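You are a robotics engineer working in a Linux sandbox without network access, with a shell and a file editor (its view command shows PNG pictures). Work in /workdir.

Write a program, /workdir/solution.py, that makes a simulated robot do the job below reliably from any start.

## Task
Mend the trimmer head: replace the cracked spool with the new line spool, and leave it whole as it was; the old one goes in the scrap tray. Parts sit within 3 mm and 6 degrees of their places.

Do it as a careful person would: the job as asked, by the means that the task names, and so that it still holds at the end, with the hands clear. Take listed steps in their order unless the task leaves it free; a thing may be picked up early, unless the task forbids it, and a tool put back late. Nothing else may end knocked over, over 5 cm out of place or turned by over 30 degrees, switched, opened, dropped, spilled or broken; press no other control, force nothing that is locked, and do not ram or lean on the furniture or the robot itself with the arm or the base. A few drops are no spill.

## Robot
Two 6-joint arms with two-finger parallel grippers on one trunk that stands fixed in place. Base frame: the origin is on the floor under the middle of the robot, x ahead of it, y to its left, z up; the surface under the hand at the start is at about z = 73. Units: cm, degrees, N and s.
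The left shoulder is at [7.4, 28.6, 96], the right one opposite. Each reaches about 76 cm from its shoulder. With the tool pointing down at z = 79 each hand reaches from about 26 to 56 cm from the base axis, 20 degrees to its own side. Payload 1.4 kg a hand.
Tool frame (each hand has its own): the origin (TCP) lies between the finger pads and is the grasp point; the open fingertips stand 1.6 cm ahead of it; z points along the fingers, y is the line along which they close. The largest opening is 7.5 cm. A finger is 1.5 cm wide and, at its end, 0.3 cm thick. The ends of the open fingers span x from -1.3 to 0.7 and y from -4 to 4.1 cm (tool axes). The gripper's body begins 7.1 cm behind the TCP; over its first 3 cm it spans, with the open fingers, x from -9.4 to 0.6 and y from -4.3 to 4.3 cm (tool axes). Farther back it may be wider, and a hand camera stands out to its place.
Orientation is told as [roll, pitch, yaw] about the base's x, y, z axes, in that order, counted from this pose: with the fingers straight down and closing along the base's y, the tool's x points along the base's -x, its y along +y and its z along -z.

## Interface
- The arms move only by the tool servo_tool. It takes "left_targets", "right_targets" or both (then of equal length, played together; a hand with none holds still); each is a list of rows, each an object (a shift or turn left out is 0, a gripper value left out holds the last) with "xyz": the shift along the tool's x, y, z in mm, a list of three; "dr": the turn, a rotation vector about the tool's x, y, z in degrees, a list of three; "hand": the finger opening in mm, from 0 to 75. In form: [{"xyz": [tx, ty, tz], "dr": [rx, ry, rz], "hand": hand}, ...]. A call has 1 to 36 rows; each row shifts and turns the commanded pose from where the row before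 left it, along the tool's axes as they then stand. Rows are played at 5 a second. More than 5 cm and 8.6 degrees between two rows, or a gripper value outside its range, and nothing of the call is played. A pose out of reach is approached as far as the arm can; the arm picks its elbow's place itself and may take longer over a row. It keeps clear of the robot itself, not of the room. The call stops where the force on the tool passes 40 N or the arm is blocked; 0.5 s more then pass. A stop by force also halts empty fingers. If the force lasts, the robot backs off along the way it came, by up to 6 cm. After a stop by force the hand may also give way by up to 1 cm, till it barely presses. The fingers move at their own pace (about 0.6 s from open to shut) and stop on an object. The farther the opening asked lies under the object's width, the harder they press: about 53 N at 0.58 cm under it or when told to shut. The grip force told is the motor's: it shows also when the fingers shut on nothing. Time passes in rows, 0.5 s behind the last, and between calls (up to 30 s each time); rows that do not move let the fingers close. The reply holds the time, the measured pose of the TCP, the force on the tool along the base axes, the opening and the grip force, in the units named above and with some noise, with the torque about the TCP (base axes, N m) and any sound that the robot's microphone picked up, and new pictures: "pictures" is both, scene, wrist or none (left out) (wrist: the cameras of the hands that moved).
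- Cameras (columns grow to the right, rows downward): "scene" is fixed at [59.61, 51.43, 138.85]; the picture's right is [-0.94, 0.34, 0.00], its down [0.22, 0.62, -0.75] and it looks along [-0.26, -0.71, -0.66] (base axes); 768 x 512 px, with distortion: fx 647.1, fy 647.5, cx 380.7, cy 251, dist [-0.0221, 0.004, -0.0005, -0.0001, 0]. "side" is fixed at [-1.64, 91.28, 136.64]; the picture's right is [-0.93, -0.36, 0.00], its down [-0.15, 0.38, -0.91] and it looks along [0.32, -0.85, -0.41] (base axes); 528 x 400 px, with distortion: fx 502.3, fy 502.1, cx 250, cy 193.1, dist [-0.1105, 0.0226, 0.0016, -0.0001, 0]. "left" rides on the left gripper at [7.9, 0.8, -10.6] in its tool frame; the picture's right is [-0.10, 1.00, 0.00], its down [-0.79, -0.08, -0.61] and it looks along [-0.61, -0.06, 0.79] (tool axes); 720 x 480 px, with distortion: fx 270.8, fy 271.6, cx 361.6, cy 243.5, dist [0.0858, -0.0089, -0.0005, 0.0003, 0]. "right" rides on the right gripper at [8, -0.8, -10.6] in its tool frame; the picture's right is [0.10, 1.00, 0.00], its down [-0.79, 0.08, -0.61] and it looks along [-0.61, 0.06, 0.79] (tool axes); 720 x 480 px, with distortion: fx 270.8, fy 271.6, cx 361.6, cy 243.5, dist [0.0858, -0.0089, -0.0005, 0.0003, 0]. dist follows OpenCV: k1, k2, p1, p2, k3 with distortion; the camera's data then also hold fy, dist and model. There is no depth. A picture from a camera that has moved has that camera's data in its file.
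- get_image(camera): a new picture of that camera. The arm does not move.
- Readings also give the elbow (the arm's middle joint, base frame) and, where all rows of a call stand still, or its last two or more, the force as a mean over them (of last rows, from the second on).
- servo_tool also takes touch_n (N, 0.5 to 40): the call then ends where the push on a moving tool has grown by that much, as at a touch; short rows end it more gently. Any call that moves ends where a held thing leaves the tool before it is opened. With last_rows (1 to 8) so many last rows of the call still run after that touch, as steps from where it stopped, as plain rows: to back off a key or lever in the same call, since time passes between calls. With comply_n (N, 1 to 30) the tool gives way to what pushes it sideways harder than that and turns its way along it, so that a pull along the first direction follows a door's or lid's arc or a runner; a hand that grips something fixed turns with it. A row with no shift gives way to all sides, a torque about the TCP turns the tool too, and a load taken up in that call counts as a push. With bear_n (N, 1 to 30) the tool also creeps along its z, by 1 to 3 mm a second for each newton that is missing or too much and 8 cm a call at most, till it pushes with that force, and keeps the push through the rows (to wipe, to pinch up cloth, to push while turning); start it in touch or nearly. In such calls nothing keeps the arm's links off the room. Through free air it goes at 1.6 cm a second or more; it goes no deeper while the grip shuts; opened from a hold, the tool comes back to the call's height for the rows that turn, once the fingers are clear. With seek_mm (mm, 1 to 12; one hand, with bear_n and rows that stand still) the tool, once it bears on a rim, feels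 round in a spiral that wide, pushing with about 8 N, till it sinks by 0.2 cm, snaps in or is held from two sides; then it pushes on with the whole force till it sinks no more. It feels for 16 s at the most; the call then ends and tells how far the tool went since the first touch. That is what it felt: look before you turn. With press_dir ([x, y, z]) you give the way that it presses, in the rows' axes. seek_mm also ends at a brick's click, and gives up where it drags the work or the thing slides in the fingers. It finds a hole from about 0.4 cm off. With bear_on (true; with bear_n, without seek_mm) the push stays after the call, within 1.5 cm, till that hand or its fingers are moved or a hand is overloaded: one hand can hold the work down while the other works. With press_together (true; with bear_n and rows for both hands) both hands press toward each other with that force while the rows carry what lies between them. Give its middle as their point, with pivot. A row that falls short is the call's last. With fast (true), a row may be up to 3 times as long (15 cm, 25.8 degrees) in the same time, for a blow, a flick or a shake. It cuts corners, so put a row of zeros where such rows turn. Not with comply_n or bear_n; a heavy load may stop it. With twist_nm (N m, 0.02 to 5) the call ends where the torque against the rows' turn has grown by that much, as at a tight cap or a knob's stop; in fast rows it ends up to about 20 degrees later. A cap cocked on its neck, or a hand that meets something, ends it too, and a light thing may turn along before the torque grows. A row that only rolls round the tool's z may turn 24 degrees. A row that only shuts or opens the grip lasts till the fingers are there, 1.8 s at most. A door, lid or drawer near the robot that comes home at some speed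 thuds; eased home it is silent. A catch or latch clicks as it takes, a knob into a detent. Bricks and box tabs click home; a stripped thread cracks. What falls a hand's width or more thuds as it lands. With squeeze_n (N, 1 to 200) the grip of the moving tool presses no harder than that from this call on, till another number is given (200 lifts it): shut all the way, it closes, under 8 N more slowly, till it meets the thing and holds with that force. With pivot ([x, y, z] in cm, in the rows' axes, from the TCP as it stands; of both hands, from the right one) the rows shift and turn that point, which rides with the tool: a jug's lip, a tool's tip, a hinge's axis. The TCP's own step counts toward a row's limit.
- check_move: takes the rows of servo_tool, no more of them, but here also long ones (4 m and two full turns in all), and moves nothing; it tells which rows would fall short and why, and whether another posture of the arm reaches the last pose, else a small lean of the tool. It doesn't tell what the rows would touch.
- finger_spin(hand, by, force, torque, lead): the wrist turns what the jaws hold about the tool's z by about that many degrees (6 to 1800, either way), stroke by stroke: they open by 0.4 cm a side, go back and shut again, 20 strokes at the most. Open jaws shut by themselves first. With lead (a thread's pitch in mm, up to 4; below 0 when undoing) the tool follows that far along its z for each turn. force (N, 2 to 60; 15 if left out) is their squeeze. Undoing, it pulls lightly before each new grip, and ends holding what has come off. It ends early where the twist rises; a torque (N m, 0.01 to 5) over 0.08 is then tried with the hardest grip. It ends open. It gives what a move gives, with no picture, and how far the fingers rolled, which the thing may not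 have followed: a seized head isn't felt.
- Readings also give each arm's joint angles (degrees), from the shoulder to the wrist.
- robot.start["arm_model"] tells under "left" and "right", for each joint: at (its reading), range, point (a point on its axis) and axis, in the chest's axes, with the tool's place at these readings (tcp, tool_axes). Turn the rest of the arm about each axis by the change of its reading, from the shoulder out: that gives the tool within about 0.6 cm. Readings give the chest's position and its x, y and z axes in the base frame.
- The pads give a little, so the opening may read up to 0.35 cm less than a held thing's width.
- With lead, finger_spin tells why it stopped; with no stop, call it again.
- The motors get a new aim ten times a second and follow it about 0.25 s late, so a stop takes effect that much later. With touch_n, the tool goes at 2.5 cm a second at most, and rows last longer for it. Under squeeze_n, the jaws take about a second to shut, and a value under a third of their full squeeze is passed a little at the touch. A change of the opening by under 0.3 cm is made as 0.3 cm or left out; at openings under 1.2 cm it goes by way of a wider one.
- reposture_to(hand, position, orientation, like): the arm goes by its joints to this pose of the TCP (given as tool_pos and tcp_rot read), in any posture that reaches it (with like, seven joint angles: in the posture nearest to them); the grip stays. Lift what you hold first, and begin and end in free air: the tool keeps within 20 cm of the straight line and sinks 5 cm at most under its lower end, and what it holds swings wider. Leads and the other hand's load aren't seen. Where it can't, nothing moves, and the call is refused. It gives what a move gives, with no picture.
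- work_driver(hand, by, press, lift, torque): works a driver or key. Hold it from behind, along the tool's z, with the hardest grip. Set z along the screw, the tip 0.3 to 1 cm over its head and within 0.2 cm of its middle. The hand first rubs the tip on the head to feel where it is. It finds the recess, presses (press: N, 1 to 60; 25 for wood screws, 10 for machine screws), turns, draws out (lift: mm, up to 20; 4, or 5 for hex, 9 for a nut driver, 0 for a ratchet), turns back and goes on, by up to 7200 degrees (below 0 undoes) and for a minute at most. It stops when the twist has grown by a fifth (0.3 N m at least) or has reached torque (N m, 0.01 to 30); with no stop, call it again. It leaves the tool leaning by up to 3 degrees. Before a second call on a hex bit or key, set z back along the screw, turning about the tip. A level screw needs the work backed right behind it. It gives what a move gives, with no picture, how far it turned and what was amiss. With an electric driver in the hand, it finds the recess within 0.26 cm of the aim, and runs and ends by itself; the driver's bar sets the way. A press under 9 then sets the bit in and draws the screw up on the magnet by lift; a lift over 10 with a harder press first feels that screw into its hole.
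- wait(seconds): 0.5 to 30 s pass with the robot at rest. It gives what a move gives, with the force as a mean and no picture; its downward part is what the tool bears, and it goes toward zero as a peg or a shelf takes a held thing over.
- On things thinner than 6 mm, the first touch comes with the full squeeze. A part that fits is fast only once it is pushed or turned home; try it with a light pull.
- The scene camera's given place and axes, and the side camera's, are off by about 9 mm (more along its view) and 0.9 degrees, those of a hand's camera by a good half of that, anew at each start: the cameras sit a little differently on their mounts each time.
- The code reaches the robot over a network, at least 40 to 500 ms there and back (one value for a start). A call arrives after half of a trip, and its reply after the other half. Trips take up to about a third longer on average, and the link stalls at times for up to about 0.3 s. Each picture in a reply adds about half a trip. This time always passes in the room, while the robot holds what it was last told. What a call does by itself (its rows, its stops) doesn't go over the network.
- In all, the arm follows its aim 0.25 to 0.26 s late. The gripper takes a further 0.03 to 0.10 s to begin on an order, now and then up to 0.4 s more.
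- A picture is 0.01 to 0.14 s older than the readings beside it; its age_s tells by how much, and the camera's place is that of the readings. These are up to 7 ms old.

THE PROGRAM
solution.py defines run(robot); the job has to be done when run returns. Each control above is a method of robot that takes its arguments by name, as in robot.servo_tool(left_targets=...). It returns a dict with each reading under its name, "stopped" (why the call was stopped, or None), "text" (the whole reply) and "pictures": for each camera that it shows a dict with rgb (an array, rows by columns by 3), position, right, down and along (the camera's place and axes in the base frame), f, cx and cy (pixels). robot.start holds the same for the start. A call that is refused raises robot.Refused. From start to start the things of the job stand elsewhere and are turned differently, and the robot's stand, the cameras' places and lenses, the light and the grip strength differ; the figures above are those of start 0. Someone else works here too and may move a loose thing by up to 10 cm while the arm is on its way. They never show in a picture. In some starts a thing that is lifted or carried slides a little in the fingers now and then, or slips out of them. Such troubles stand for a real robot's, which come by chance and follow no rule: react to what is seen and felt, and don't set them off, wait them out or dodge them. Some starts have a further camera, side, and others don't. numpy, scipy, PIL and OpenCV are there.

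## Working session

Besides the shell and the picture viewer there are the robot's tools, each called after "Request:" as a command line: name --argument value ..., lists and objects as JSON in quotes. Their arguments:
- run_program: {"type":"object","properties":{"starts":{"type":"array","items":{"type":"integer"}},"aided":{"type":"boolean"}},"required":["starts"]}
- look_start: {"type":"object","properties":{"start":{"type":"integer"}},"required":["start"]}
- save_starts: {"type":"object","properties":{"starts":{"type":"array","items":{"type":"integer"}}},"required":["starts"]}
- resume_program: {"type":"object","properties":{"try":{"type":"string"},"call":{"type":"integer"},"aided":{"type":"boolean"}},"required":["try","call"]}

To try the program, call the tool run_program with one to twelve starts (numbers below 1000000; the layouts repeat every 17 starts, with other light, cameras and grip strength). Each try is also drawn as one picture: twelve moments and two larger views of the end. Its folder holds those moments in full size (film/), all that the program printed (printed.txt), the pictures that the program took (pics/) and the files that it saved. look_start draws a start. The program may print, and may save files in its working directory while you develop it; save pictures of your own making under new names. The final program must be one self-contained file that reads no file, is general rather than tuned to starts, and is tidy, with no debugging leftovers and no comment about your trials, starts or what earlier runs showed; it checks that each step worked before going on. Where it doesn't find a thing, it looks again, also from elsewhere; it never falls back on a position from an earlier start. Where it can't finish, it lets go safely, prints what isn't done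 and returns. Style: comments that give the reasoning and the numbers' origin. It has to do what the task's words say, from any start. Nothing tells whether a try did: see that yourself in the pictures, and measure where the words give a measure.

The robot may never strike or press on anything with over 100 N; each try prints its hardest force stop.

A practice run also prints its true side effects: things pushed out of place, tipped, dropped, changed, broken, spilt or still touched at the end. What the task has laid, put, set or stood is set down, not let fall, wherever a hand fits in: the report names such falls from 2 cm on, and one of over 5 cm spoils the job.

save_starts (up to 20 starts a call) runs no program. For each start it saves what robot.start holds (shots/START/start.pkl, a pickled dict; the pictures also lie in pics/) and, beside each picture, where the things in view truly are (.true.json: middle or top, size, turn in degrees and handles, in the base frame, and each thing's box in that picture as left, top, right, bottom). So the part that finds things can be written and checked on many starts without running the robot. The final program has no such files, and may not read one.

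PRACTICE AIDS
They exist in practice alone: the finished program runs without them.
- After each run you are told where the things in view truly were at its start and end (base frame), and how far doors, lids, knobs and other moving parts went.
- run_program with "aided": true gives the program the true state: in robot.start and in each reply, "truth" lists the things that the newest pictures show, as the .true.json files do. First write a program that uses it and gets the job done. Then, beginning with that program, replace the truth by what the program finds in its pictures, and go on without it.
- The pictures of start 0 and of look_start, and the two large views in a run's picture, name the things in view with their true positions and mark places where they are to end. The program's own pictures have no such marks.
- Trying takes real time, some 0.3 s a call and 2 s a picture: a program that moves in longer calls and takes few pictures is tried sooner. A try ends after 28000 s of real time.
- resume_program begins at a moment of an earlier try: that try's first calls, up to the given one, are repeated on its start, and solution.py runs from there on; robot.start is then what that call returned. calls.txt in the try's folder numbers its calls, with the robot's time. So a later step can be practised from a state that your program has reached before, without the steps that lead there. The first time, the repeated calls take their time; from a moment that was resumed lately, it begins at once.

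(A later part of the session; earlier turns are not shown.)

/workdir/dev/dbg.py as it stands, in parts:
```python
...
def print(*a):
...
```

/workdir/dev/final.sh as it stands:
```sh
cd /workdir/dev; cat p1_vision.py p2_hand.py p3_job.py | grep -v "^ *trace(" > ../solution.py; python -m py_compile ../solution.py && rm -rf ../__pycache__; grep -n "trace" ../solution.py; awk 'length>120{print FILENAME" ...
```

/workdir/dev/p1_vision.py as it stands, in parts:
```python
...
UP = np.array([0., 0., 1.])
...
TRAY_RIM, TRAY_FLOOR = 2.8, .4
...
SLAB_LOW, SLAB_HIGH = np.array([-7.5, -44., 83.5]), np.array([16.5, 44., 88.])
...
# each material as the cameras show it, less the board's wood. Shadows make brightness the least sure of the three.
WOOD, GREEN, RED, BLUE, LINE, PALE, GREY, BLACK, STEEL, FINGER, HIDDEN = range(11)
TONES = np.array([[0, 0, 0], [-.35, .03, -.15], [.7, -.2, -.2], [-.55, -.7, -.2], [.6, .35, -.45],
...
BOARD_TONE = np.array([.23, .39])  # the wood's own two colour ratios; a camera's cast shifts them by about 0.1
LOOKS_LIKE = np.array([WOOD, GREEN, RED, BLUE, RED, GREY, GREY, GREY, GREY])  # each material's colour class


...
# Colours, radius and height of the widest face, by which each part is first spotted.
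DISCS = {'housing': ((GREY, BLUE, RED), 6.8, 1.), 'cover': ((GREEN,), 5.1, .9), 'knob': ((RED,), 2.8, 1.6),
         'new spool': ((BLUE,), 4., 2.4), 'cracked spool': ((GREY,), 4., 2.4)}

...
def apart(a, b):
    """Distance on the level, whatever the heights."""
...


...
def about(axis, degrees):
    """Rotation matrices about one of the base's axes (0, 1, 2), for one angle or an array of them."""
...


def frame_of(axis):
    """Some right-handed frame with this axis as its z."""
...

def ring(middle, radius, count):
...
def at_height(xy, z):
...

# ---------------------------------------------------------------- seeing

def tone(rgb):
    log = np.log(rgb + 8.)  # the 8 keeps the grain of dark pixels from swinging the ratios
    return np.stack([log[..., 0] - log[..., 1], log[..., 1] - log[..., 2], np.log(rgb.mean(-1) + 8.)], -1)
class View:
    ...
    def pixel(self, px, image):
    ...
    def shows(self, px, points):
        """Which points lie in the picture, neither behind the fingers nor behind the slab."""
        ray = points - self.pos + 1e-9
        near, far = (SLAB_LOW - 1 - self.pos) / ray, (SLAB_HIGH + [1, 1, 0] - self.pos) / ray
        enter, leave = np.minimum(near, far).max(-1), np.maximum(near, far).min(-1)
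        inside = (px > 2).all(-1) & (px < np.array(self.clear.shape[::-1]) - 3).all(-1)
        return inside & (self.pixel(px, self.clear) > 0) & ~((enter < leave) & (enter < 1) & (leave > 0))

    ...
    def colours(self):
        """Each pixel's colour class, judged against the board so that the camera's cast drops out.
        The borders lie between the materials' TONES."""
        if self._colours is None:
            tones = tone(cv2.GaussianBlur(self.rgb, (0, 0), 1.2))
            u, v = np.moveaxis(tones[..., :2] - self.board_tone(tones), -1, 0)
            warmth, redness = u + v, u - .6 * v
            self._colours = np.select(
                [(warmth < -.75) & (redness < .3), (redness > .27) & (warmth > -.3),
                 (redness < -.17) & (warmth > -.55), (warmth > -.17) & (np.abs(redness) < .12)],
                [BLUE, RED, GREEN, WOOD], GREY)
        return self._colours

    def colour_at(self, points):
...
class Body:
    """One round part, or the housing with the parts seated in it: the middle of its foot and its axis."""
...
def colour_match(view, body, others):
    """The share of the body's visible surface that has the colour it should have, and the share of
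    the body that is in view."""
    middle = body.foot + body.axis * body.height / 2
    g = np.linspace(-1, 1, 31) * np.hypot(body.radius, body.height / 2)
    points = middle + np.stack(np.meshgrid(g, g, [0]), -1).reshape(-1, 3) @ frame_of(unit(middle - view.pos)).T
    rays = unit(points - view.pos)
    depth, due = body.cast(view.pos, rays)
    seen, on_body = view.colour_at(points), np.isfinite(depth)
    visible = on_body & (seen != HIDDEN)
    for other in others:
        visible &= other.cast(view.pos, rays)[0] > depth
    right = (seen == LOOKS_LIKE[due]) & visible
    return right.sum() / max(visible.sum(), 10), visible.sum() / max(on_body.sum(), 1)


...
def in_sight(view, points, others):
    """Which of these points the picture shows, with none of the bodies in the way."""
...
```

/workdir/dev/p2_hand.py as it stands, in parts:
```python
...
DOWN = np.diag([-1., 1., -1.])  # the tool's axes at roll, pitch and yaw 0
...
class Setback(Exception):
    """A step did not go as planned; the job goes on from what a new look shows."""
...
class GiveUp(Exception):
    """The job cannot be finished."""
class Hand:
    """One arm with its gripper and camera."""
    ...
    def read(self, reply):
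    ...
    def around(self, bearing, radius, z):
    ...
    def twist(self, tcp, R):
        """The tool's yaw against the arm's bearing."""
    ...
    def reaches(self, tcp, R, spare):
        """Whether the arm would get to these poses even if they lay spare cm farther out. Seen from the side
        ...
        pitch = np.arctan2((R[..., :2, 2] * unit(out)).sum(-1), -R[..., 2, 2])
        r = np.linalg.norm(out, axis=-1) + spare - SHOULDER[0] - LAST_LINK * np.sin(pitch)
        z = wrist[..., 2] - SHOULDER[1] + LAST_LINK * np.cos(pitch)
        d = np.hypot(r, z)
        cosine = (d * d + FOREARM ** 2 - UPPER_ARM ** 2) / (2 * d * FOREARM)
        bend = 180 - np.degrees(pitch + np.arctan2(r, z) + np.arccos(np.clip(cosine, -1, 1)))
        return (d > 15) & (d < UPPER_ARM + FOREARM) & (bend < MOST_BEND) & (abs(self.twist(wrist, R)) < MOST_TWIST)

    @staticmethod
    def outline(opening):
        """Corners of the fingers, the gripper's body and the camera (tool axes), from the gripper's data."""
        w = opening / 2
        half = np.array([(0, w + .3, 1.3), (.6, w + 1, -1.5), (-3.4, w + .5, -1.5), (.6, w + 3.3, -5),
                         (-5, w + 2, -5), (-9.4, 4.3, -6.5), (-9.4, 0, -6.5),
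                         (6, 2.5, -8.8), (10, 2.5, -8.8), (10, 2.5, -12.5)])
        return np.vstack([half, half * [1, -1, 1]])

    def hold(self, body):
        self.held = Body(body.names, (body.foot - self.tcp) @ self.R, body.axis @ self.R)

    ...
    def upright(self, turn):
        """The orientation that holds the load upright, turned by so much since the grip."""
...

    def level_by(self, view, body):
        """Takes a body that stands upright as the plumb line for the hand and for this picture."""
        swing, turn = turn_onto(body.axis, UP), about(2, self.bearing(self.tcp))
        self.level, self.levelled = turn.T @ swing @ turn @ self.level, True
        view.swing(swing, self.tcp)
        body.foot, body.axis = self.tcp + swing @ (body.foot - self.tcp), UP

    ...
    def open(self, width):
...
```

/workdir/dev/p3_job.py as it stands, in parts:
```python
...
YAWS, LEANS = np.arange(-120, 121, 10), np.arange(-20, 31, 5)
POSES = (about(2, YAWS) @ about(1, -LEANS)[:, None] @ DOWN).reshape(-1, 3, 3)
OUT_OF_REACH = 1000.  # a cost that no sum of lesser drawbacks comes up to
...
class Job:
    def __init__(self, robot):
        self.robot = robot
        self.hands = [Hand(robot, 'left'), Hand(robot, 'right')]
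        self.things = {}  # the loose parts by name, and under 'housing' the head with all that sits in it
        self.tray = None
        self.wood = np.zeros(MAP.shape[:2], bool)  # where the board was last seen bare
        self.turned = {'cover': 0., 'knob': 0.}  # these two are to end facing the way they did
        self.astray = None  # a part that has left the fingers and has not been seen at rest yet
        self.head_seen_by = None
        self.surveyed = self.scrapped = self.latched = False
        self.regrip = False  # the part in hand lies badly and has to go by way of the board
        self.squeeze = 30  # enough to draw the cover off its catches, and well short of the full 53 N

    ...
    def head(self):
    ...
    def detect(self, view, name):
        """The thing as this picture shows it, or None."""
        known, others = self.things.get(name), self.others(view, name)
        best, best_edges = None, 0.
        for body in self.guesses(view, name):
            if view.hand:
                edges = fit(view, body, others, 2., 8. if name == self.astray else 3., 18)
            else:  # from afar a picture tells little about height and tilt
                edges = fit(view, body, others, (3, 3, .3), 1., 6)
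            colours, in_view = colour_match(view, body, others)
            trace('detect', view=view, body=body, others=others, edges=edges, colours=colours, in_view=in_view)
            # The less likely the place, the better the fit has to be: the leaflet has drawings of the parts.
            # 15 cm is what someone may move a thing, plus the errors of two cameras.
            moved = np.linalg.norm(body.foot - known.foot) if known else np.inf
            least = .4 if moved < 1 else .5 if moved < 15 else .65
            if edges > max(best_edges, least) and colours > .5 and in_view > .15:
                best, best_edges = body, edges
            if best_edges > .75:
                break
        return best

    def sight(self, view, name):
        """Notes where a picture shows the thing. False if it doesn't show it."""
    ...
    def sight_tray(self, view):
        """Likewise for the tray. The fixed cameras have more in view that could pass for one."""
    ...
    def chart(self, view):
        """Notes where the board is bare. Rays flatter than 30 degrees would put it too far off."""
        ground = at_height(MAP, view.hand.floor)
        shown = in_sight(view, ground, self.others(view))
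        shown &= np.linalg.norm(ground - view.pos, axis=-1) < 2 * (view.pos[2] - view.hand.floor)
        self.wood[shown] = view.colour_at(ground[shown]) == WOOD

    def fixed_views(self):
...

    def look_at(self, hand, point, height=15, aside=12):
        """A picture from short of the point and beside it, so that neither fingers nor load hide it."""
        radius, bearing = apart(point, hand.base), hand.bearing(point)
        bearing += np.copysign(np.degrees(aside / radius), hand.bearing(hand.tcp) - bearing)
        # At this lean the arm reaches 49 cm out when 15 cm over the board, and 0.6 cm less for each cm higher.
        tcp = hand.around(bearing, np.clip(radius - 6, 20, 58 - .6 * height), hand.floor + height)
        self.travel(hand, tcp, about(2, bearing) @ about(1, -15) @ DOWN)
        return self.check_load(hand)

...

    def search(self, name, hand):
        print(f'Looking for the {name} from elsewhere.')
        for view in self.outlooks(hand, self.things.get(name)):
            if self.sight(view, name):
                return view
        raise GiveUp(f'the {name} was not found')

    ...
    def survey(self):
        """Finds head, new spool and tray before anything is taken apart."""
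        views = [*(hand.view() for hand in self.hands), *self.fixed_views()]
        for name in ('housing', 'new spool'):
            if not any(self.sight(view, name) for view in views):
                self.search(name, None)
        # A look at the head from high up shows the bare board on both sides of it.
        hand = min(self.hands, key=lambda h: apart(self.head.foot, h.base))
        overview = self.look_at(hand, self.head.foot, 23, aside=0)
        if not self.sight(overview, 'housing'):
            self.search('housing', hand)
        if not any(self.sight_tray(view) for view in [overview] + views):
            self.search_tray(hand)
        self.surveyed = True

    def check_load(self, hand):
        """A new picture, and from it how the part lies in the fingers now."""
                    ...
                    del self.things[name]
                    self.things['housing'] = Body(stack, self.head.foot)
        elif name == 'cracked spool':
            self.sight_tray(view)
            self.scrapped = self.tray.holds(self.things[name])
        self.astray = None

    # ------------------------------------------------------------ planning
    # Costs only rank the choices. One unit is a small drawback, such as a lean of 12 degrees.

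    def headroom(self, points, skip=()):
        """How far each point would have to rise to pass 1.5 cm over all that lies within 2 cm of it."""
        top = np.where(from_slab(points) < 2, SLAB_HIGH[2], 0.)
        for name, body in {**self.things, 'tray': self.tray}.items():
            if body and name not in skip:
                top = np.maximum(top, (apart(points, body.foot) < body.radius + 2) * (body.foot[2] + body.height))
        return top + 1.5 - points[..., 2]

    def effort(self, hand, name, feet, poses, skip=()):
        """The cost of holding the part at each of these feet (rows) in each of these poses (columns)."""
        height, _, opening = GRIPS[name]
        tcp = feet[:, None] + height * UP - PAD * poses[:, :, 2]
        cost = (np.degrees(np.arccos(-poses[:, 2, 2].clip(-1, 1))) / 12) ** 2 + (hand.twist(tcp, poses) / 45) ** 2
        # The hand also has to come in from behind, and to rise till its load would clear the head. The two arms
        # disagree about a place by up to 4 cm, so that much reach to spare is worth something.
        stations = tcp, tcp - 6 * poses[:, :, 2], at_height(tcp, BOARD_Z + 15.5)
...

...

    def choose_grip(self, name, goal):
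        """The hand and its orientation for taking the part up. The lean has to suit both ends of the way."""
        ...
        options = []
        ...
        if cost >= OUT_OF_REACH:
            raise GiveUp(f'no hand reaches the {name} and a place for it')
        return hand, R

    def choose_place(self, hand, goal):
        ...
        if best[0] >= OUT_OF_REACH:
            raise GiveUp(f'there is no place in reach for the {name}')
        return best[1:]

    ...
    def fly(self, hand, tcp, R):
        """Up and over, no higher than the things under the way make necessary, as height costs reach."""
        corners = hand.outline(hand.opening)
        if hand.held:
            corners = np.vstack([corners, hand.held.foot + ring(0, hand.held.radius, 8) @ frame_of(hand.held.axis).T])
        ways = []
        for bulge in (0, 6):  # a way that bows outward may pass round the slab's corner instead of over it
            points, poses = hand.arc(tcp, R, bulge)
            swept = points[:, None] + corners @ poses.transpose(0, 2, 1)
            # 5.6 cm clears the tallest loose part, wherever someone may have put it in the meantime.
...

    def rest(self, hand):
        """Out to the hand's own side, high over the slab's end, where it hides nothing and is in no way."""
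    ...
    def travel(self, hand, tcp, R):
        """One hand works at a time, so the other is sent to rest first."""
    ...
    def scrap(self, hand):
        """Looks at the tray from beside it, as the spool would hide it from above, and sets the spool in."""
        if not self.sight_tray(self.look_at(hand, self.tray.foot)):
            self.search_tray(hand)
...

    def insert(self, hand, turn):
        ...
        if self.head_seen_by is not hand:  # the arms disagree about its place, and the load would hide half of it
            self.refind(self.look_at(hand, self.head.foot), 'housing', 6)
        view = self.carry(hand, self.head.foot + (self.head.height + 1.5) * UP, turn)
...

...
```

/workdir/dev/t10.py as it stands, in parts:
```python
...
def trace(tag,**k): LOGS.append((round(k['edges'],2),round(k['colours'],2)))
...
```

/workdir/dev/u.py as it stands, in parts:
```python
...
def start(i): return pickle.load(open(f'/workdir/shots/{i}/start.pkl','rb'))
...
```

```bash
cd /workdir/dev; python - <<'EOF'
import re
def sub(f,a,b):
    s=open(f).read(); assert s.count(a)==1,(f,a,s.count(a)); open(f,'w').write(s.replace(a,b))
p1,p2,p3='p1_vision.py','p2_hand.py','p3_job.py'
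sub(p1,"STEEL, FINGER, HIDDEN = range(11)","STEEL, FINGER, DULL, HIDDEN = range(12)")
sub(p1,"""LOOKS_LIKE = np.array([WOOD, GREEN, RED, BLUE, RED, GREY, GREY, GREY, GREY])  # each material's colour class
""","""# The colour classes that each material may show. Shade can be much bluer than the light: it turns wood DULL,
# which grey things are in warm light, and it turns the housing's grey to blue.
CLASSES = {WOOD: (WOOD, DULL), GREEN: (GREEN,), RED: (RED,), BLUE: (BLUE,), LINE: (RED,), PALE: (GREY, DULL),
           GREY: (GREY, DULL, BLUE), BLACK: (GREY, DULL, BLUE), STEEL: (GREY, DULL)}
MAY_SHOW = np.array([np.isin(range(HIDDEN + 1), shown) for shown in CLASSES.values()])
""")
sub(p1,"""DISCS = {'housing': ((GREY, BLUE, RED), 6.8, 1.), 'cover': ((GREEN,), 5.1, .9), 'knob': ((RED,), 2.8, 1.6),
         'new spool': ((BLUE,), 4., 2.4), 'cracked spool': ((GREY,), 4., 2.4)}""",
"""DISCS = {'housing': (CLASSES[GREY] + (RED,), 6.8, 1.), 'cover': ((GREEN,), 5.1, .9), 'knob': ((RED,), 2.8, 1.6),
         'new spool': ((BLUE,), 4., 2.4), 'cracked spool': (CLASSES[PALE], 4., 2.4)}""")
sub(p1,"""            self._colours = np.select(
                [(warmth < -.75) & (redness < .3), (redness > .27) & (warmth > -.3),
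                 (redness < -.17) & (warmth > -.55), (warmth > -.17) & (np.abs(redness) < .12)],
                [BLUE, RED, GREEN, WOOD], GREY)""",
"""            plain = np.abs(redness) < .12
            self._colours = np.select(
                [(warmth < -.75) & (redness < .3), (redness > .27) & (warmth > -.3),
                 redness < np.where(warmth > -.55, -.17, -.3), plain & (warmth > -.17), plain & (warmth > -.38)],
                [BLUE, RED, GREEN, WOOD, DULL], GREY)""")
sub(p1,"    right = (seen == LOOKS_LIKE[due]) & visible","    right = MAY_SHOW[due, seen] & visible")
sub(p1,"""        ray = points - self.pos + 1e-9
        near, far = (SLAB_LOW - 1 - self.pos) / ray, (SLAB_HIGH + [1, 1, 0] - self.pos) / ray
        enter, leave = np.minimum(near, far).max(-1), np.maximum(near, far).min(-1)
        inside = (px > 2).all(-1) & (px < np.array(self.clear.shape[::-1]) - 3).all(-1)
        return inside & (self.pixel(px, self.clear) > 0) & ~((enter < leave) & (enter < 1) & (leave > 0))""",
"""        inside = (px > 2).all(-1) & (px < np.array(self.clear.shape[::-1]) - 3).all(-1)
        return inside & (self.pixel(px, self.clear) > 0) & ~behind_slab(self.pos, points)""")
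sub(p1,"""

# ---------------------------------------------------------------- seeing
""","""

def behind_slab(eye, points):
    \"\"\"Whether the slab, taken 1 cm larger for the errors of the eye's place, is in the way to each point.\"\"\"
    ray = points - eye + 1e-9
    near, far = (SLAB_LOW - 1 - eye) / ray, (SLAB_HIGH + [1, 1, 0] - eye) / ray
    enter, leave = np.minimum(near, far).max(-1), np.maximum(near, far).min(-1)
    return (enter < leave) & (enter < 1) & (leave > 0)


# ---------------------------------------------------------------- seeing
""")
sub(p2,"""    @staticmethod
    def outline(opening):""","""    def strain(self, tcp, R):
        \"\"\"A cost for poses far from the arm's easiest: 1 for a lean of 12 degrees or a twist of 45.\"\"\"
        return (np.degrees(np.arccos(-R[..., 2, 2].clip(-1, 1))) / 12) ** 2 + (self.twist(tcp, R) / 45) ** 2

    @staticmethod
    def outline(opening):""")
sub(p2,"""    def level_by(self, view, body):""","""    def would_show(self, tcp, R, points):
        \"\"\"The share of the points that the camera would show from each of these poses. Fingers and load
        hide the same part of the picture wherever the hand is, so the present view is taken into tool axes.\"\"\"
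        view = self.view()
        view.pos, view.axes = (view.pos - self.tcp) @ self.R, view.axes @ self.R
        shown = in_sight(view, (points - tcp[..., None, :]) @ R, [self.held] if self.held else [])
        return (shown & ~behind_slab((tcp + R @ view.pos)[..., None, :], points)).mean(-1)

    def level_by(self, view, body):""")
sub(p3,"""        cost = (np.degrees(np.arccos(-poses[:, 2, 2].clip(-1, 1))) / 12) ** 2 + (hand.twist(tcp, poses) / 45) ** 2
""","""        cost = hand.strain(tcp, poses)
""")
sub(p3,"    # Costs only rank the choices. One unit is a small drawback, such as a lean of 12 degrees.\n","    # Costs only rank the choices. One unit is a small drawback, as in Hand.strain.\n")
sub(p3,"and colours > .5 and","and colours > .4 and")
sub(p3,"""        \"\"\"Notes where the board is bare. Rays flatter than 30 degrees would put it too far off.\"\"\"
""","""        \"\"\"Notes where the board is bare. Rays flatter than 30 degrees would put it too far off, and what
        looks dull may only lie in the arm's shadow, so neither changes the map.\"\"\"
""")
sub(p3,"""        self.wood[shown] = view.colour_at(ground[shown]) == WOOD
""","""        seen = view.colour_at(ground)
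        self.wood = np.where(shown & (seen != DULL), seen == WOOD, self.wood)
""")
s=open(p3).read(); a=s.index("    def look_at("); b=s.index("    def search(self")
s=s[:a]+'''    def look_at(self, hand, middle, radius, height):
        """A picture of a disc, from the place at that height over the board which shows the most of it."""
        # The camera looks outward, and the leaflet stands beyond the board, so all places are short of the disc.
        out = apart(middle, hand.base)
        tcp = np.array([[hand.around(hand.bearing(middle) + np.degrees(aside / out), max(out - back, 20), 0)]
                        for aside in range(-18, 19, 6) for back in (2, 8, 14, 20)])
        poses = hand.upright(YAWS) if hand.held else POSES
        tcp = at_height(tcp, hand.floor + height).repeat(len(poses), 1)
        tcp[..., 2] += self.headroom(tcp[:, :, None] + hand.corners() @ poses.transpose(0, 2, 1)).max(-1).clip(0)
        disc = np.vstack([ring(middle, share * radius, 10) for share in (.2, .6, 1)])
        cost = hand.strain(tcp, poses) / 2 - 15 * hand.would_show(tcp, poses, disc)
        cost += np.linalg.norm(tcp - middle, axis=-1) / 8 + apart(tcp, hand.tcp) / 30
        cost += OUT_OF_REACH * ~hand.reaches(tcp, poses, 2.)
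        cost += 2 * sum(apart(tcp, tried) < 5 for tried in self.lookouts)  # the same look would fail the same way
        i, k = np.unravel_index(cost.argmin(), cost.shape)
        self.lookouts.append(tcp[i, k])
        self.travel(hand, tcp[i, k], poses[k])
        return self.check_load(hand)

    def sweep(self):
        """Pictures of all the ground in reach. A hand with a load does it alone, so as not to be sent to rest."""
        for hand in [h for h in self.hands if h.held] or self.hands:
            for bearing in np.sign(hand.base[1]) * np.array([-50, -20, 10, 40]):
                yield self.look_at(hand, hand.around(bearing, 38, hand.floor), 18, 23)

    def outlooks(self, hand, thing):
        """Pictures from ever more places, for a thing that is not where it was thought to be."""
        if hand and thing:
            yield self.look_at(hand, thing.foot, thing.radius + 10, 19)
        yield from self.fixed_views()
        yield from self.sweep()
        yield from self.fixed_views()  # the arms stand elsewhere by now

'''+s[b:]
open(p3,'w').write(s)
sub(p3,"self.look_at(hand, self.head.foot, 23, aside=0)","self.look_at(hand, self.head.foot, 24, 23)")
sub(p3,"self.look_at(hand, self.tray.foot))","self.look_at(hand, self.tray.foot + TRAY_RIM * UP, 12, 15))")
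sub(p3,"self.look_at(hand, self.head.foot), 'housing', 6)","self.look_at(hand, self.head.foot + 3 * UP, 10, 15), 'housing', 6)")
sub('stage.py',"self.look_at(hand, self.head.foot), 'housing', 6)","self.look_at(hand, self.head.foot + 3 * UP, 10, 15), 'housing', 6)")
sub(p3,"""        corners = hand.outline(hand.opening)
        if hand.held:
            corners = np.vstack([corners, hand.held.foot + ring(0, hand.held.radius, 8) @ frame_of(hand.held.axis).T])
        ways = []""","""        ways = []""")
sub(p3,"swept = points[:, None] + corners @ poses","swept = points[:, None] + hand.corners() @ poses")
sub(p2,"""    def hold(self, body):""","""    def corners(self):
        \"\"\"The outline as it is now, with the load's lower rim.\"\"\"
        load = [self.held.foot + ring(0, self.held.radius, 8) @ frame_of(self.held.axis).T] if self.held else []
        return np.vstack([self.outline(self.opening), *load])

    def hold(self, body):""")
sub(p3,"""        self.head_seen_by = None
        self.surveyed = self.scrapped""","""        self.head_seen_by = None
        self.lookouts = []
        self.surveyed = self.swept = self.scrapped""")
sub(p3,"""            raise GiveUp(f'no hand reaches the {name} and a place for it')""","""            self.no_way(f'no hand reaches the {name} and a place for it')""")
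sub(p3,"""            raise GiveUp(f'there is no place in reach for the {name}')""","""            self.no_way(f'there is no place in reach for the {name}')""")
sub(p3,"""    def choose_grip(self, name, goal):""","""    def no_way(self, reason):
        \"\"\"Breaks off a step that has no plan. The first time, a better look at everything may yet give one.\"\"\"
        if self.swept:
            raise GiveUp(reason)
        self.swept = True
        for view in self.sweep():
            for name in list(self.things):
                self.sight(view, name)
            self.chart(view)
        raise Setback(reason)

    def choose_grip(self, name, goal):""")
sub(p3,"        self.travel(hand, tcp[i, k], poses[k])\n","        trace('lookout', tcp=tcp[i, k], rpy=Rotation.from_matrix(poses[k] @ DOWN).as_euler('xyz', degrees=True), middle=middle, cost=cost[i, k])\n        self.travel(hand, tcp[i, k], poses[k])\n")
EOF
sh final.sh; sh build.sh; sed -i 's/^PAL=.*/PAL=np.array([[60,140,200],[0,200,0],[0,0,255],[255,0,0],[0,0,0],[0,0,0],[128,128,128],[0,0,0],[0,0,0],[0,0,0],[110,150,170]],np.uint8)/' lg.py
cat > t13.py <<'EOF'
# offline: which lookouts would be chosen
import pickle,glob,sys,json,numpy as np,time
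G={}; exec(''.join(open(f).read() for f in ('p1_vision.py','p2_hand.py','p3_job.py')),G); globals().update(G)
np.set_printoptions(precision=0,suppress=True,linewidth=190)
REC=[]; G['trace']=lambda *a,**k: REC.append((a[0],k))
class R:
    def __init__(s,st): s.start=st
    def get_image(s,camera): return {'pictures':{camera:s.start['pictures'][camera]}}
Job.travel=lambda *a:None; Job.check_load=lambda *a:None
for s in range(17):
    st=pickle.load(open(f'/workdir/shots/{s}/start.pkl','rb')); job=Job(R(st))
    views=[*(h.view() for h in job.hands),*job.fixed_views()]
    for n in ('housing','new spool'): any(job.sight(v,n) for v in views)
    any(job.sight_tray(v) for v in views); out=[]
    def go(hand,*a):
        t=time.time(); job.look_at(hand,*a); k=REC[-1][1]; Rm=Rotation.from_euler('xyz',k['rpy'],degrees=True).as_matrix()@DOWN
        disc=np.vstack([ring(a[0],f*a[1],10) for f in (.2,.6,1)])
        out.append(f"{hand.side[0]} d{k['tcp']-at_height(a[0],74.2)} {k['rpy'][1:]} tw{hand.twist(k['tcp'],Rm):.0f} v{hand.would_show(k['tcp'],Rm,disc):.2f} c{k['cost']:.0f} {time.time()-t:.1f}s")
    hand=min(job.hands,key=lambda h:apart(job.head.foot,h.base)); go(hand,job.head.foot,24,23)
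    hand=job.hands[0]
    for lean in (-15,10,25):
        hand.gripped_as=about(2,-20)@about(1,-lean)@DOWN; ax=UP@hand.gripped_as; hand.held=Body(['cracked spool'],np.array([0,0,1.])-3.22*ax,ax)
        job.lookouts=[]; go(hand,job.tray.foot+TRAY_RIM*UP,12,15)
    print(s,' | '.join(out))
EOF
python t13.py
```

```text
0 r d[-7. -4. 23.] [-5. 50.] tw21 v0.90 c-10 0.1s | l d[-13.  -4.  15.] [ 15. -70.] tw-28 v0.83 c-9 0.0s | l d[-17.  -0.  15.] [-10. -60.] tw-18 v0.90 c-10 0.0s | l d[-22.   4.  15.] [-25. -60.] tw-18 v0.93 c-8 0.0s
1 l d[-10.  -0.  22.] [ -5. -10.] tw28 v0.93 c-10 0.1s | l d[-17. -11.  14.] [ 15. -60.] tw-33 v0.87 c-9 0.0s | l d[-16.  -7.  14.] [-10. -40.] tw-20 v0.90 c-10 0.0s | l d[-17. -11.  14.] [-25. -30.] tw-3 v0.93 c-9 0.0s
2 r d[ -8. -12.  23.] [-10.  20.] tw-11 v0.90 c-9 0.1s | l d[-5. 12. 15.] [15. 40.] tw44 v0.90 c-9 0.0s | l d[-17.  -2.  15.] [-10. -60.] tw-24 v0.87 c-10 0.0s | l d[-5. 17. 15.] [-25. -10.] tw-14 v0.93 c-8 0.0s
3 r d[-6. -8. 22.] [-5. 20.] tw5 v0.90 c-10 0.1s | l d[-12.  13.  15.] [15. 50.] tw53 v0.90 c-8 0.0s | l d[-15. -10.  15.] [-10. -30.] tw10 v0.87 c-10 0.0s | l d[-10. -14.  15.] [-25.  -0.] tw40 v0.90 c-8 0.0s
4 r d[-6. -5. 23.] [-5. 40.] tw-3 v0.87 c-10 0.1s | l d[-6. 12. 15.] [15. 40.] tw42 v0.90 c-9 0.0s | l d[-18.   9.  15.] [-10.  40.] tw50 v0.93 c-9 0.0s | l d[-15. -10.  15.] [-25. -20.] tw21 v0.87 c-8 0.0s
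5 r d[ -9. -12.  23.] [-10.  20.] tw-10 v0.90 c-10 0.1s | l d[-13.   7.  15.] [15. 70.] tw73 v0.87 c-8 0.0s | l d[-13.  11.  15.] [-10.  30.] tw27 v0.90 c-9 0.0s | l d[-18. -10.  15.] [-25. -30.] tw-0 v0.90 c-8 0.0s
6 r d[ -9. -12.  23.] [-10.  10.] tw-19 v0.87 c-9 0.1s | l d[-13.  11.  15.] [15. 50.] tw47 v0.90 c-9 0.0s | l d[-13.  11.  15.] [-10.  30.] tw27 v0.93 c-10 0.0s | l d[-13.  11.  15.] [-25.  20.] tw17 v0.90 c-8 0.0s
7 l d[-3.  9. 23.] [ -5. -30.] tw3 v0.83 c-9 0.1s | l d[-9. 15. 15.] [15. 30.] tw12 v0.87 c-9 0.0s | l d[-13. -12.  15.] [-10. -20.] tw15 v0.87 c-10 0.0s | l d[-18.   6.  15.] [-25.  40.] tw39 v0.93 c-8 0.0s
8 l d[-8. 12. 23.] [-10. -40.] tw-7 v0.93 c-10 0.1s | l d[ -6. -10.  15.] [ 15. -20.] tw10 v0.77 c-8 0.0s | l d[-18.  -7.  20.] [-10. -40.] tw-1 v0.90 c-10 0.0s | l d[-18.  -7.  15.] [-25. -30.] tw9 v0.87 c-8 0.0s
9 r d[-3. -9. 23.] [ 0. 20.] tw-12 v0.83 c-9 0.1s | l d[-12.  -5.  15.] [ 15. -70.] tw-32 v0.83 c-9 0.0s | l d[-12.  -5.  15.] [-10. -50.] tw-12 v0.83 c-10 0.0s | l d[-20.  -5.  15.] [-25. -40.] tw7 v0.90 c-8 0.0s
10 l d[-8. 12. 23.] [-10. -20.] tw13 v0.90 c-10 0.1s | l d[-9. 15. 15.] [15. 30.] tw13 v0.87 c-9 0.0s | l d[-13. -12.  15.] [-10. -20.] tw13 v0.87 c-10 0.0s | l d[-14.  10.  15.] [-25.  30.] tw21 v0.90 c-8 0.0s
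11 l d[ 1.  6. 23.] [10. 10.] tw18 v0.80 c-8 0.1s | l d[ 9. -7. 19.] [15. 30.] tw-10 v0.67 c-6 0.0s | l d[ 5. -4. 20.] [-10.  20.] tw-36 v0.53 c-5 0.0s | l d[-0. -1. 19.] [-25.  40.] tw-32 v0.50 c-2 0.0s
12 r d[-3. -9. 23.] [0. 0.] tw-36 v0.83 c-9 0.1s | l d[-6. 12. 15.] [15. 40.] tw43 v0.90 c-9 0.0s | l d[-6. 17. 15.] [-10.  -0.] tw-6 v0.90 c-9 0.0s | l d[-19.  -5.  15.] [-25. -40.] tw6 v0.90 c-8 0.0s
13 r d[ -2. -13.  23.] [-10.  30.] tw10 v0.90 c-10 0.1s | l d[-13.   7.  15.] [15. 70.] tw75 v0.90 c-8 0.0s | l d[-14. -12.  15.] [-10. -20.] tw14 v0.87 c-10 0.0s | l d[-19.  -9.  15.] [-25. -30.] tw4 v0.90 c-8 0.0s
14 r d[-6. -5. 23.] [-5. 10.] tw-28 v0.87 c-10 0.1s | l d[-16.  -7.  19.] [ 15. -60.] tw-4 v0.90 c-9 0.0s | l d[-16.  -7.  20.] [-10. -40.] tw16 v0.90 c-10 0.0s | l d[-10.  13.  15.] [-25.  10.] tw15 v0.90 c-8 0.0s
15 r d[-11.  -8.  23.] [-10.  30.] tw-7 v0.93 c-10 0.1s | l d[-16.  -6.  15.] [ 15. -70.] tw-49 v0.77 c-7 0.0s | l d[-3. 17. 15.] [-10. -10.] tw-23 v0.87 c-9 0.0s | l d[-18. -10.  15.] [-25. -20.] tw8 v0.87 c-8 0.0s
16 r d[ 2. -6. 23.] [ 0. 30.] tw-2 v0.80 c-9 0.1s | l d[-13.  -5.  15.] [ 15. -60.] tw-19 v0.80 c-9 0.0s | l d[-17.  -1.  15.] [-10. -60.] tw-19 v0.87 c-10 0.0s | l d[-20.  -4.  15.] [-25. -40.] tw9 v0.90 c-8 0.0s
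```

Request:
run_program --starts '[113,114,28,215,235,237,220,244]'

```text
start 113: the program ran to its end; ended at 249 s after 173 calls; force stops 0; side effects: none; picture: runs/025_start113/film.png
truly, at the start (base frame, cm): trimmer head middle [23.7, 21.3, 77.4], turned -34.0 degrees; new line spool middle [38.0, 15.3, 76.2], turned -60.0 degrees; bump knob middle [23.8, 21.3, 81.8], turned -35.0 degrees; head cover middle [23.7, 21.3, 81.0], turned -34.0 degrees; scrap tray top [12.5, 49.0, 74.6], turned 134.0 degrees; trimmer head board middle [22.2, 28.1, 73.6], turned -46.0 degrees; trimmer head leaflet middle [39.0, 54.0, 86.3], turned -48.0 degrees; scrap tray middle [12.5, 49.0, 75.6], turned -46.0 degrees
truly, at the end (base frame, cm): trimmer head middle [23.7, 21.3, 77.4], turned -34.0 degrees; new line spool middle [23.8, 21.3, 79.6], turned -61.0 degrees; bump knob middle [23.7, 21.2, 81.8], turned -35.0 degrees; head cover middle [23.7, 21.3, 81.0], turned -33.0 degrees; cracked spool middle [11.5, 50.5, 76.6], turned 55.0 degrees; scrap tray top [12.5, 49.0, 74.6], turned 134.0 degrees; trimmer head leaflet middle [39.0, 54.0, 86.3], turned -48.0 degrees; scrap tray middle [12.5, 49.0, 75.6], turned -46.0 degrees; trimmer head board middle [22.2, 28.1, 73.6], turned -46.0 degrees
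173 The head is mended and the old spool is in the tray.

start 114: the program ran to its end; ended at 269 s after 176 calls; force stops 0; side effects: none; picture: runs/025_start114/film.png
truly, at the start (base frame, cm): trimmer head middle [29.5, -6.5, 77.4], turned -117.0 degrees; new line spool middle [26.3, -31.5, 76.2], turned -179.0 degrees; bump knob middle [29.5, -6.5, 81.8], turned -117.0 degrees; head cover middle [29.5, -6.5, 81.0], turned -117.0 degrees; scrap tray top [43.2, 16.0, 74.6], turned 88.0 degrees; trimmer head board middle [34.9, -5.7, 73.6], turned -92.0 degrees; scrap tray middle [43.2, 16.0, 75.6], turned -92.0 degrees; trimmer head leaflet middle [64.1, 0.4, 86.3], turned -91.0 degrees
truly, at the end (base frame, cm): trimmer head middle [29.5, -6.5, 77.4], turned -117.0 degrees; new line spool middle [29.5, -6.4, 79.6], turned 174.0 degrees; bump knob middle [29.4, -6.4, 81.8], turned -116.0 degrees; head cover middle [29.5, -6.5, 81.0], turned -117.0 degrees; cracked spool middle [44.1, 17.1, 76.6], turned -87.0 degrees; scrap tray top [43.2, 16.0, 74.6], turned 88.0 degrees; scrap tray middle [43.2, 16.0, 75.6], turned -92.0 degrees
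176 The head is mended and the old spool is in the tray.

start 28: the program ran to its end; ended at 271 s after 171 calls; force stops 0; side effects: none; picture: runs/025_start28/film.png
truly, at the start (base frame, cm): trimmer head middle [23.7, 21.3, 77.4], turned -34.0 degrees; new line spool middle [38.0, 15.3, 76.2], turned -60.0 degrees; bump knob middle [23.8, 21.3, 81.8], turned -35.0 degrees; head cover middle [23.7, 21.3, 81.0], turned -34.0 degrees; scrap tray top [12.5, 49.0, 74.6], turned 134.0 degrees; trimmer head board middle [22.2, 28.1, 73.6], turned -46.0 degrees; trimmer head leaflet middle [39.0, 54.0, 86.3], turned -48.0 degrees; scrap tray middle [12.5, 49.0, 75.6], turned -46.0 degrees
truly, at the end (base frame, cm): trimmer head middle [23.7, 21.3, 77.4], turned -34.0 degrees; new line spool middle [23.7, 21.3, 79.6], turned -60.0 degrees; bump knob middle [23.8, 21.3, 81.8], turned -35.0 degrees; head cover middle [23.7, 21.3, 81.0], turned -34.0 degrees; cracked spool middle [11.5, 50.5, 76.6], turned 55.0 degrees; scrap tray top [12.5, 49.0, 74.6], turned 134.0 degrees; trimmer head leaflet middle [39.0, 54.0, 86.3], turned -48.0 degrees; scrap tray middle [12.5, 49.0, 75.6], turned -46.0 degrees; trimmer head board middle [22.2, 28.1, 73.6], turned -46.0 degrees
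171 The head is mended and the old spool is in the tray.

start 215: the program ran to its end; ended at 263 s after 186 calls; force stops 0; side effects: none; picture: runs/025_start215/film.png
truly, at the start (base frame, cm): trimmer head middle [23.7, 21.3, 77.4], turned -34.0 degrees; new line spool middle [38.0, 15.3, 76.2], turned -60.0 degrees; bump knob middle [23.8, 21.3, 81.8], turned -35.0 degrees; head cover middle [23.7, 21.3, 81.0], turned -34.0 degrees; scrap tray top [12.5, 49.0, 74.6], turned 134.0 degrees; trimmer head leaflet middle [39.0, 54.0, 86.3], turned -48.0 degrees; trimmer head board middle [22.2, 28.1, 73.6], turned -46.0 degrees; scrap tray middle [12.5, 49.0, 75.6], turned -46.0 degrees
truly, at the end (base frame, cm): trimmer head middle [23.7, 21.3, 77.4], turned -34.0 degrees; new line spool middle [23.7, 21.3, 79.6], turned -102.0 degrees; bump knob middle [23.7, 21.2, 81.8], turned -34.0 degrees; head cover middle [23.7, 21.3, 81.0], turned -33.0 degrees; cracked spool middle [12.6, 51.3, 76.6], turned 5.0 degrees; scrap tray top [12.5, 49.0, 74.6], turned 134.0 degrees; trimmer head leaflet middle [39.0, 54.0, 86.3], turned -48.0 degrees; scrap tray middle [12.5, 49.0, 75.6], turned -46.0 degrees; trimmer head board middle [22.2, 28.1, 73.6], turned -46.0 degrees
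84 Setback: the new spool was not where it had been.
101 Looking for the housing from elsewhere.
104 Setback: the housing was not under the hand.
186 The head is mended and the old spool is in the tray.

start 235: the program ran to its end; ended at 364 s after 215 calls; force stops 1, the hardest at 40 N; side effects: none; picture: runs/025_start235/film.png
truly, at the start (base frame, cm): trimmer head middle [34.3, -7.3, 77.4], turned -71.0 degrees; new line spool middle [35.2, -29.9, 76.2], turned 24.0 degrees; bump knob middle [34.3, -7.3, 81.8], turned -71.0 degrees; head cover middle [34.3, -7.3, 81.0], turned -71.0 degrees; scrap tray top [37.1, 17.1, 74.6], turned 91.0 degrees; trimmer head board middle [30.1, -5.1, 73.6], turned -89.0 degrees; scrap tray middle [37.1, 17.1, 75.6], turned -89.0 degrees; trimmer head leaflet middle [62.3, -14.4, 86.3], turned -93.0 degrees
truly, at the end (base frame, cm): trimmer head middle [34.3, -7.3, 77.4], turned -71.0 degrees; new line spool middle [34.2, -7.3, 79.6], turned 43.0 degrees; bump knob middle [34.2, -7.3, 81.8], turned -71.0 degrees; head cover middle [34.3, -7.3, 81.0], turned -71.0 degrees; cracked spool middle [36.8, 16.8, 76.6], turned -85.0 degrees; scrap tray top [37.1, 17.1, 74.6], turned 91.0 degrees; scrap tray middle [37.1, 17.1, 75.6], turned -89.0 degrees
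34 Setback: no hand reaches the cover and a place for it.
116 Setback: stopped in row 1 (right hand): the force on the tool passed its limit at 40 N (the readings are from after the stop); the commanded pose is now the measured one.
215 The head is mended and the old spool is in the tray.

start 237: the program ran to its end; ended at 256 s after 179 calls; force stops 0; side effects: none; picture: runs/025_start237/film.png
truly, at the start (base frame, cm): trimmer head middle [30.8, -6.0, 77.4], turned -83.0 degrees; new line spool middle [30.3, -22.3, 76.2], turned -163.0 degrees; bump knob middle [30.8, -6.0, 81.8], turned -83.0 degrees; head cover middle [30.8, -6.0, 81.0], turned -83.0 degrees; scrap tray top [45.7, 15.9, 74.6], turned 90.0 degrees; trimmer head board middle [38.1, -6.1, 73.6], turned -90.0 degrees; scrap tray middle [45.7, 15.9, 75.6], turned -90.0 degrees; trimmer head leaflet middle [68.3, 0.3, 86.3], turned -90.0 degrees
truly, at the end (base frame, cm): trimmer head middle [30.8, -6.0, 77.4], turned -83.0 degrees; new line spool middle [30.9, -6.0, 79.6], turned -163.0 degrees; bump knob middle [30.9, -6.0, 81.8], turned -83.0 degrees; head cover middle [30.8, -6.0, 81.0], turned -82.0 degrees; cracked spool middle [45.1, 15.7, 76.6], turned -64.0 degrees; scrap tray top [45.7, 15.9, 74.6], turned 90.0 degrees; scrap tray middle [45.7, 15.9, 75.6], turned -90.0 degrees
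179 The head is mended and the old spool is in the tray.

start 220: the program ran to its end; ended at 291 s after 179 calls; force stops 0; side effects: none; picture: runs/025_start220/film.png
truly, at the start (base frame, cm): trimmer head middle [30.8, -6.0, 77.4], turned -83.0 degrees; new line spool middle [30.3, -22.3, 76.2], turned -163.0 degrees; bump knob middle [30.8, -6.0, 81.8], turned -83.0 degrees; head cover middle [30.8, -6.0, 81.0], turned -83.0 degrees; scrap tray top [45.7, 15.9, 74.6], turned 90.0 degrees; trimmer head board middle [38.1, -6.1, 73.6], turned -90.0 degrees; scrap tray middle [45.7, 15.9, 75.6], turned -90.0 degrees; trimmer head leaflet middle [68.3, 0.3, 86.3], turned -90.0 degrees
truly, at the end (base frame, cm): trimmer head middle [30.8, -6.0, 77.4], turned -83.0 degrees; new line spool middle [30.9, -5.9, 79.6], turned -153.0 degrees; bump knob middle [30.8, -5.9, 81.8], turned -82.0 degrees; head cover middle [30.8, -6.0, 81.0], turned -84.0 degrees; cracked spool middle [45.2, 15.9, 76.6], turned -63.0 degrees; scrap tray top [45.7, 15.9, 74.6], turned 90.0 degrees; scrap tray middle [45.7, 15.9, 75.6], turned -90.0 degrees
179 The head is mended and the old spool is in the tray.

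start 244: the program ran to its end; ended at 273 s after 189 calls; force stops 0; side effects: none; picture: runs/025_start244/film.png
truly, at the start (base frame, cm): trimmer head middle [36.3, -6.5, 77.4], turned -91.0 degrees; new line spool middle [49.7, -23.8, 76.2], turned -162.0 degrees; bump knob middle [36.3, -6.5, 81.8], turned -91.0 degrees; head cover middle [36.3, -6.5, 81.0], turned -91.0 degrees; scrap tray top [46.2, 20.7, 74.6], turned 92.0 degrees; trimmer head board middle [39.5, -1.6, 73.6], turned -88.0 degrees; scrap tray middle [46.2, 20.7, 75.6], turned -88.0 degrees
truly, at the end (base frame, cm): trimmer head middle [36.3, -6.5, 77.4], turned -91.0 degrees; new line spool middle [36.3, -6.5, 79.6], turned -154.0 degrees; bump knob middle [36.3, -6.5, 81.8], turned -91.0 degrees; head cover middle [36.3, -6.5, 81.0], turned -91.0 degrees; cracked spool middle [46.4, 20.9, 76.6], turned -62.0 degrees; scrap tray top [46.2, 20.7, 74.6], turned 92.0 degrees; scrap tray middle [46.2, 20.7, 75.6], turned -88.0 degrees
88 Setback: the new spool was not where it had been.
189 The head is mended and the old spool is in the tray.
```

```bash
cd /workdir/dev; grep -vE " held" ../runs/025_start235/trace.txt | cut -c1-150 | awk '$1<=7 || ($1>=96 && $1<=122)' | grep -v "e 0\.[0-4]"; echo; cat ../runs/025_start215/trace.txt | cut -c1-150 | awk '$1>=94 && $1<=106'
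```

```text
  4     0 detect #1 left housing 4 [34.51 -9.93 75.41] tilt 3.81 e 0.84 c 0.94 v 0.96 
  4     0 detect #2 left new spool 1 [ 34.05 -31.63  74.24] tilt 0.39 e 1.0 c 0.91 v 1.0 
  5     0 lookout tcp [ 35.   -14.78  97.2 ] rpy [ 0.  0. 30.] middle [33.54 -8.8  74.4 ] cost -9.33
 96   165 tray #195 0.9 [36.3  15.05] -88 None
 98   168 tray #200 0.91 [36.75 15.95] -90 None
101   178 down [ 0.13 -0.04 -0.43] True F [0.5 0.1 1.7]
105   183 detect #209 left cracked spool 1 [36.95 15.92 74.69] tilt 1.44 e 0.71 c 0.98 v 1.0 
105   183 detect #215 left cracked spool 1 [33.77 -7.53 80.32] tilt 1.53 e 0.56 c 0.98 v 0.42 
105   183 detect #216 left cracked spool 1 [33.81 -7.61 80.44] tilt 0.67 e 0.56 c 1.0 v 0.39 
105   183 detect #224 left cracked spool 1 [36.94 15.92 74.69] tilt 1.42 e 0.72 c 0.98 v 1.0 
105   183 detect #225 left cracked spool 1 [36.96 15.92 74.68] tilt 1.54 e 0.72 c 0.98 v 1.0 
105   183 detect #228 left cracked spool 1 [36.95 15.92 74.69] tilt 1.5 e 0.72 c 0.98 v 1.0 
105   183 detect #229 left cracked spool 1 [36.95 15.92 74.69] tilt 1.48 e 0.72 c 0.98 v 1.0 
105   183 detect #230 left cracked spool 1 [36.96 15.92 74.68] tilt 1.55 e 0.71 c 0.98 v 1.0 
105   183 detect #233 left cracked spool 1 [36.96 15.92 74.67] tilt 1.52 e 0.72 c 0.98 v 1.0 
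105   183 tray #234 0.84 [36.75 15.95] -90 None
105   183 grip new spool right [0. 0. 0.] 2.18
109   195 detect #239 right new spool 1 [ 34.95 -30.06  74.06] tilt 0.95 e 0.94 c 0.96 v 1.0 
112   199 detect #243 right new spool 1 [ 35.16 -29.95  74.03] tilt 0.68 e 1.0 c 0.94 v 1.0 
114   202 near [-0.05  0.07  1.02] F [-3.   0.   0.4]
116   206 !! None stopped in row 1 (right hand): the force on the tool passed its limit at 40 N (the reading [] [35.28, -29.97, 78.23]
116   206 ## Setback: stopped in row 1 (right hand): the force on the tool passed its limit at 40 N (the readings are from after the stop); the comman
119   211 grip new spool right [ 0.  0. 10.] 0.17
122   214 detect #254 right new spool 1 [ 35.27 -29.93  74.1 ] tilt 0.64 e 0.94 c 0.95 v 1.0 

 94   141 near [ 0.02 -0.    0.89] F [-1.6  1.6  0.1]
 96   145 closed new spool [47.52 13.4  78.47] 3.12 F [ 2.7 -0.2  2.1]
 99   149 held #135 left new spool 1 [47.75 13.51 81.84] tilt 0.22 e 1.0 c  v  
 99   149 place 0.38 housing [23.37 20.74 77.37] -40
101   152 held #139 left new spool 1 [23.25 20.76 81.97] tilt 0.57 e 0.75 c  v  
101   152 detect #140 left housing 1 [23.51 20.6  74.21] tilt 0.19 e 0.98 c 1.0 v 0.14 
101   152 detect #141 left housing 1 [23.53 22.72 73.76] tilt 0.63 e 0.0 c 0.55 v 0.23 
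101   152 detect #142 left housing 1 [35.33 43.99 76.56] tilt 1.11 e 0.06 c 0.85 v 0.39 
101   152 detect #143 left housing 1 [27.24 22.43 73.12] tilt 0.66 e 0.08 c 0.51 v 0.34 
101   152 detect #144 left housing 1 [23.2  20.51 74.82] tilt 0.27 e 0.78 c 0.99 v 0.15 
101   152 detect #145 left housing 1 [23.51 20.6  74.21] tilt 0.2 e 0.98 c 1.0 v 0.14 
101   152 detect #146 left housing 1 [23.99 20.75 73.09] tilt 2.76 e 0.56 c 1.0 v 0.15 
101   152 detect #147 left housing 1 [23.51 20.6  74.21] tilt 0.2 e 0.98 c 1.0 v 0.14 
101   152 detect #148 left housing 1 [23.51 20.6  74.21] tilt 0.19 e 0.98 c 1.0 v 0.14 
101   152 detect #149 left housing 1 [23.51 20.59 74.21] tilt 0.18 e 0.98 c 1.0 v 0.14 
101   152 ## Looking for the housing from elsewhere.
102   152 lookout tcp [25.86 32.4  93.22] rpy [-0.09 -5.15 -0.31] middle [23.37 20.74 73.95] cost -6.67
104   155 held #152 left new spool 1 [26.01 32.34 89.14] tilt 0.32 e 0.99 c  v  
104   155 detect #153 left housing 1 [24.19 21.23 73.97] tilt 0.14 e 0.76 c 0.98 v 0.96 
104   155 ## Setback: the housing was not under the hand.
104   155 place 0.41 housing [24.17 21.27 77.37] -40
106   158 held #157 left new spool 1 [23.99 21.28 81.83] tilt 0.46 e 0.78 c  v  
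106   158 detect #158 left housing 1 [23.58 20.74 74.14] tilt 0.67 e 0.96 c 1.0 v 0.28 
106   158 align [0.39 0.63 4.26] 0.92
```

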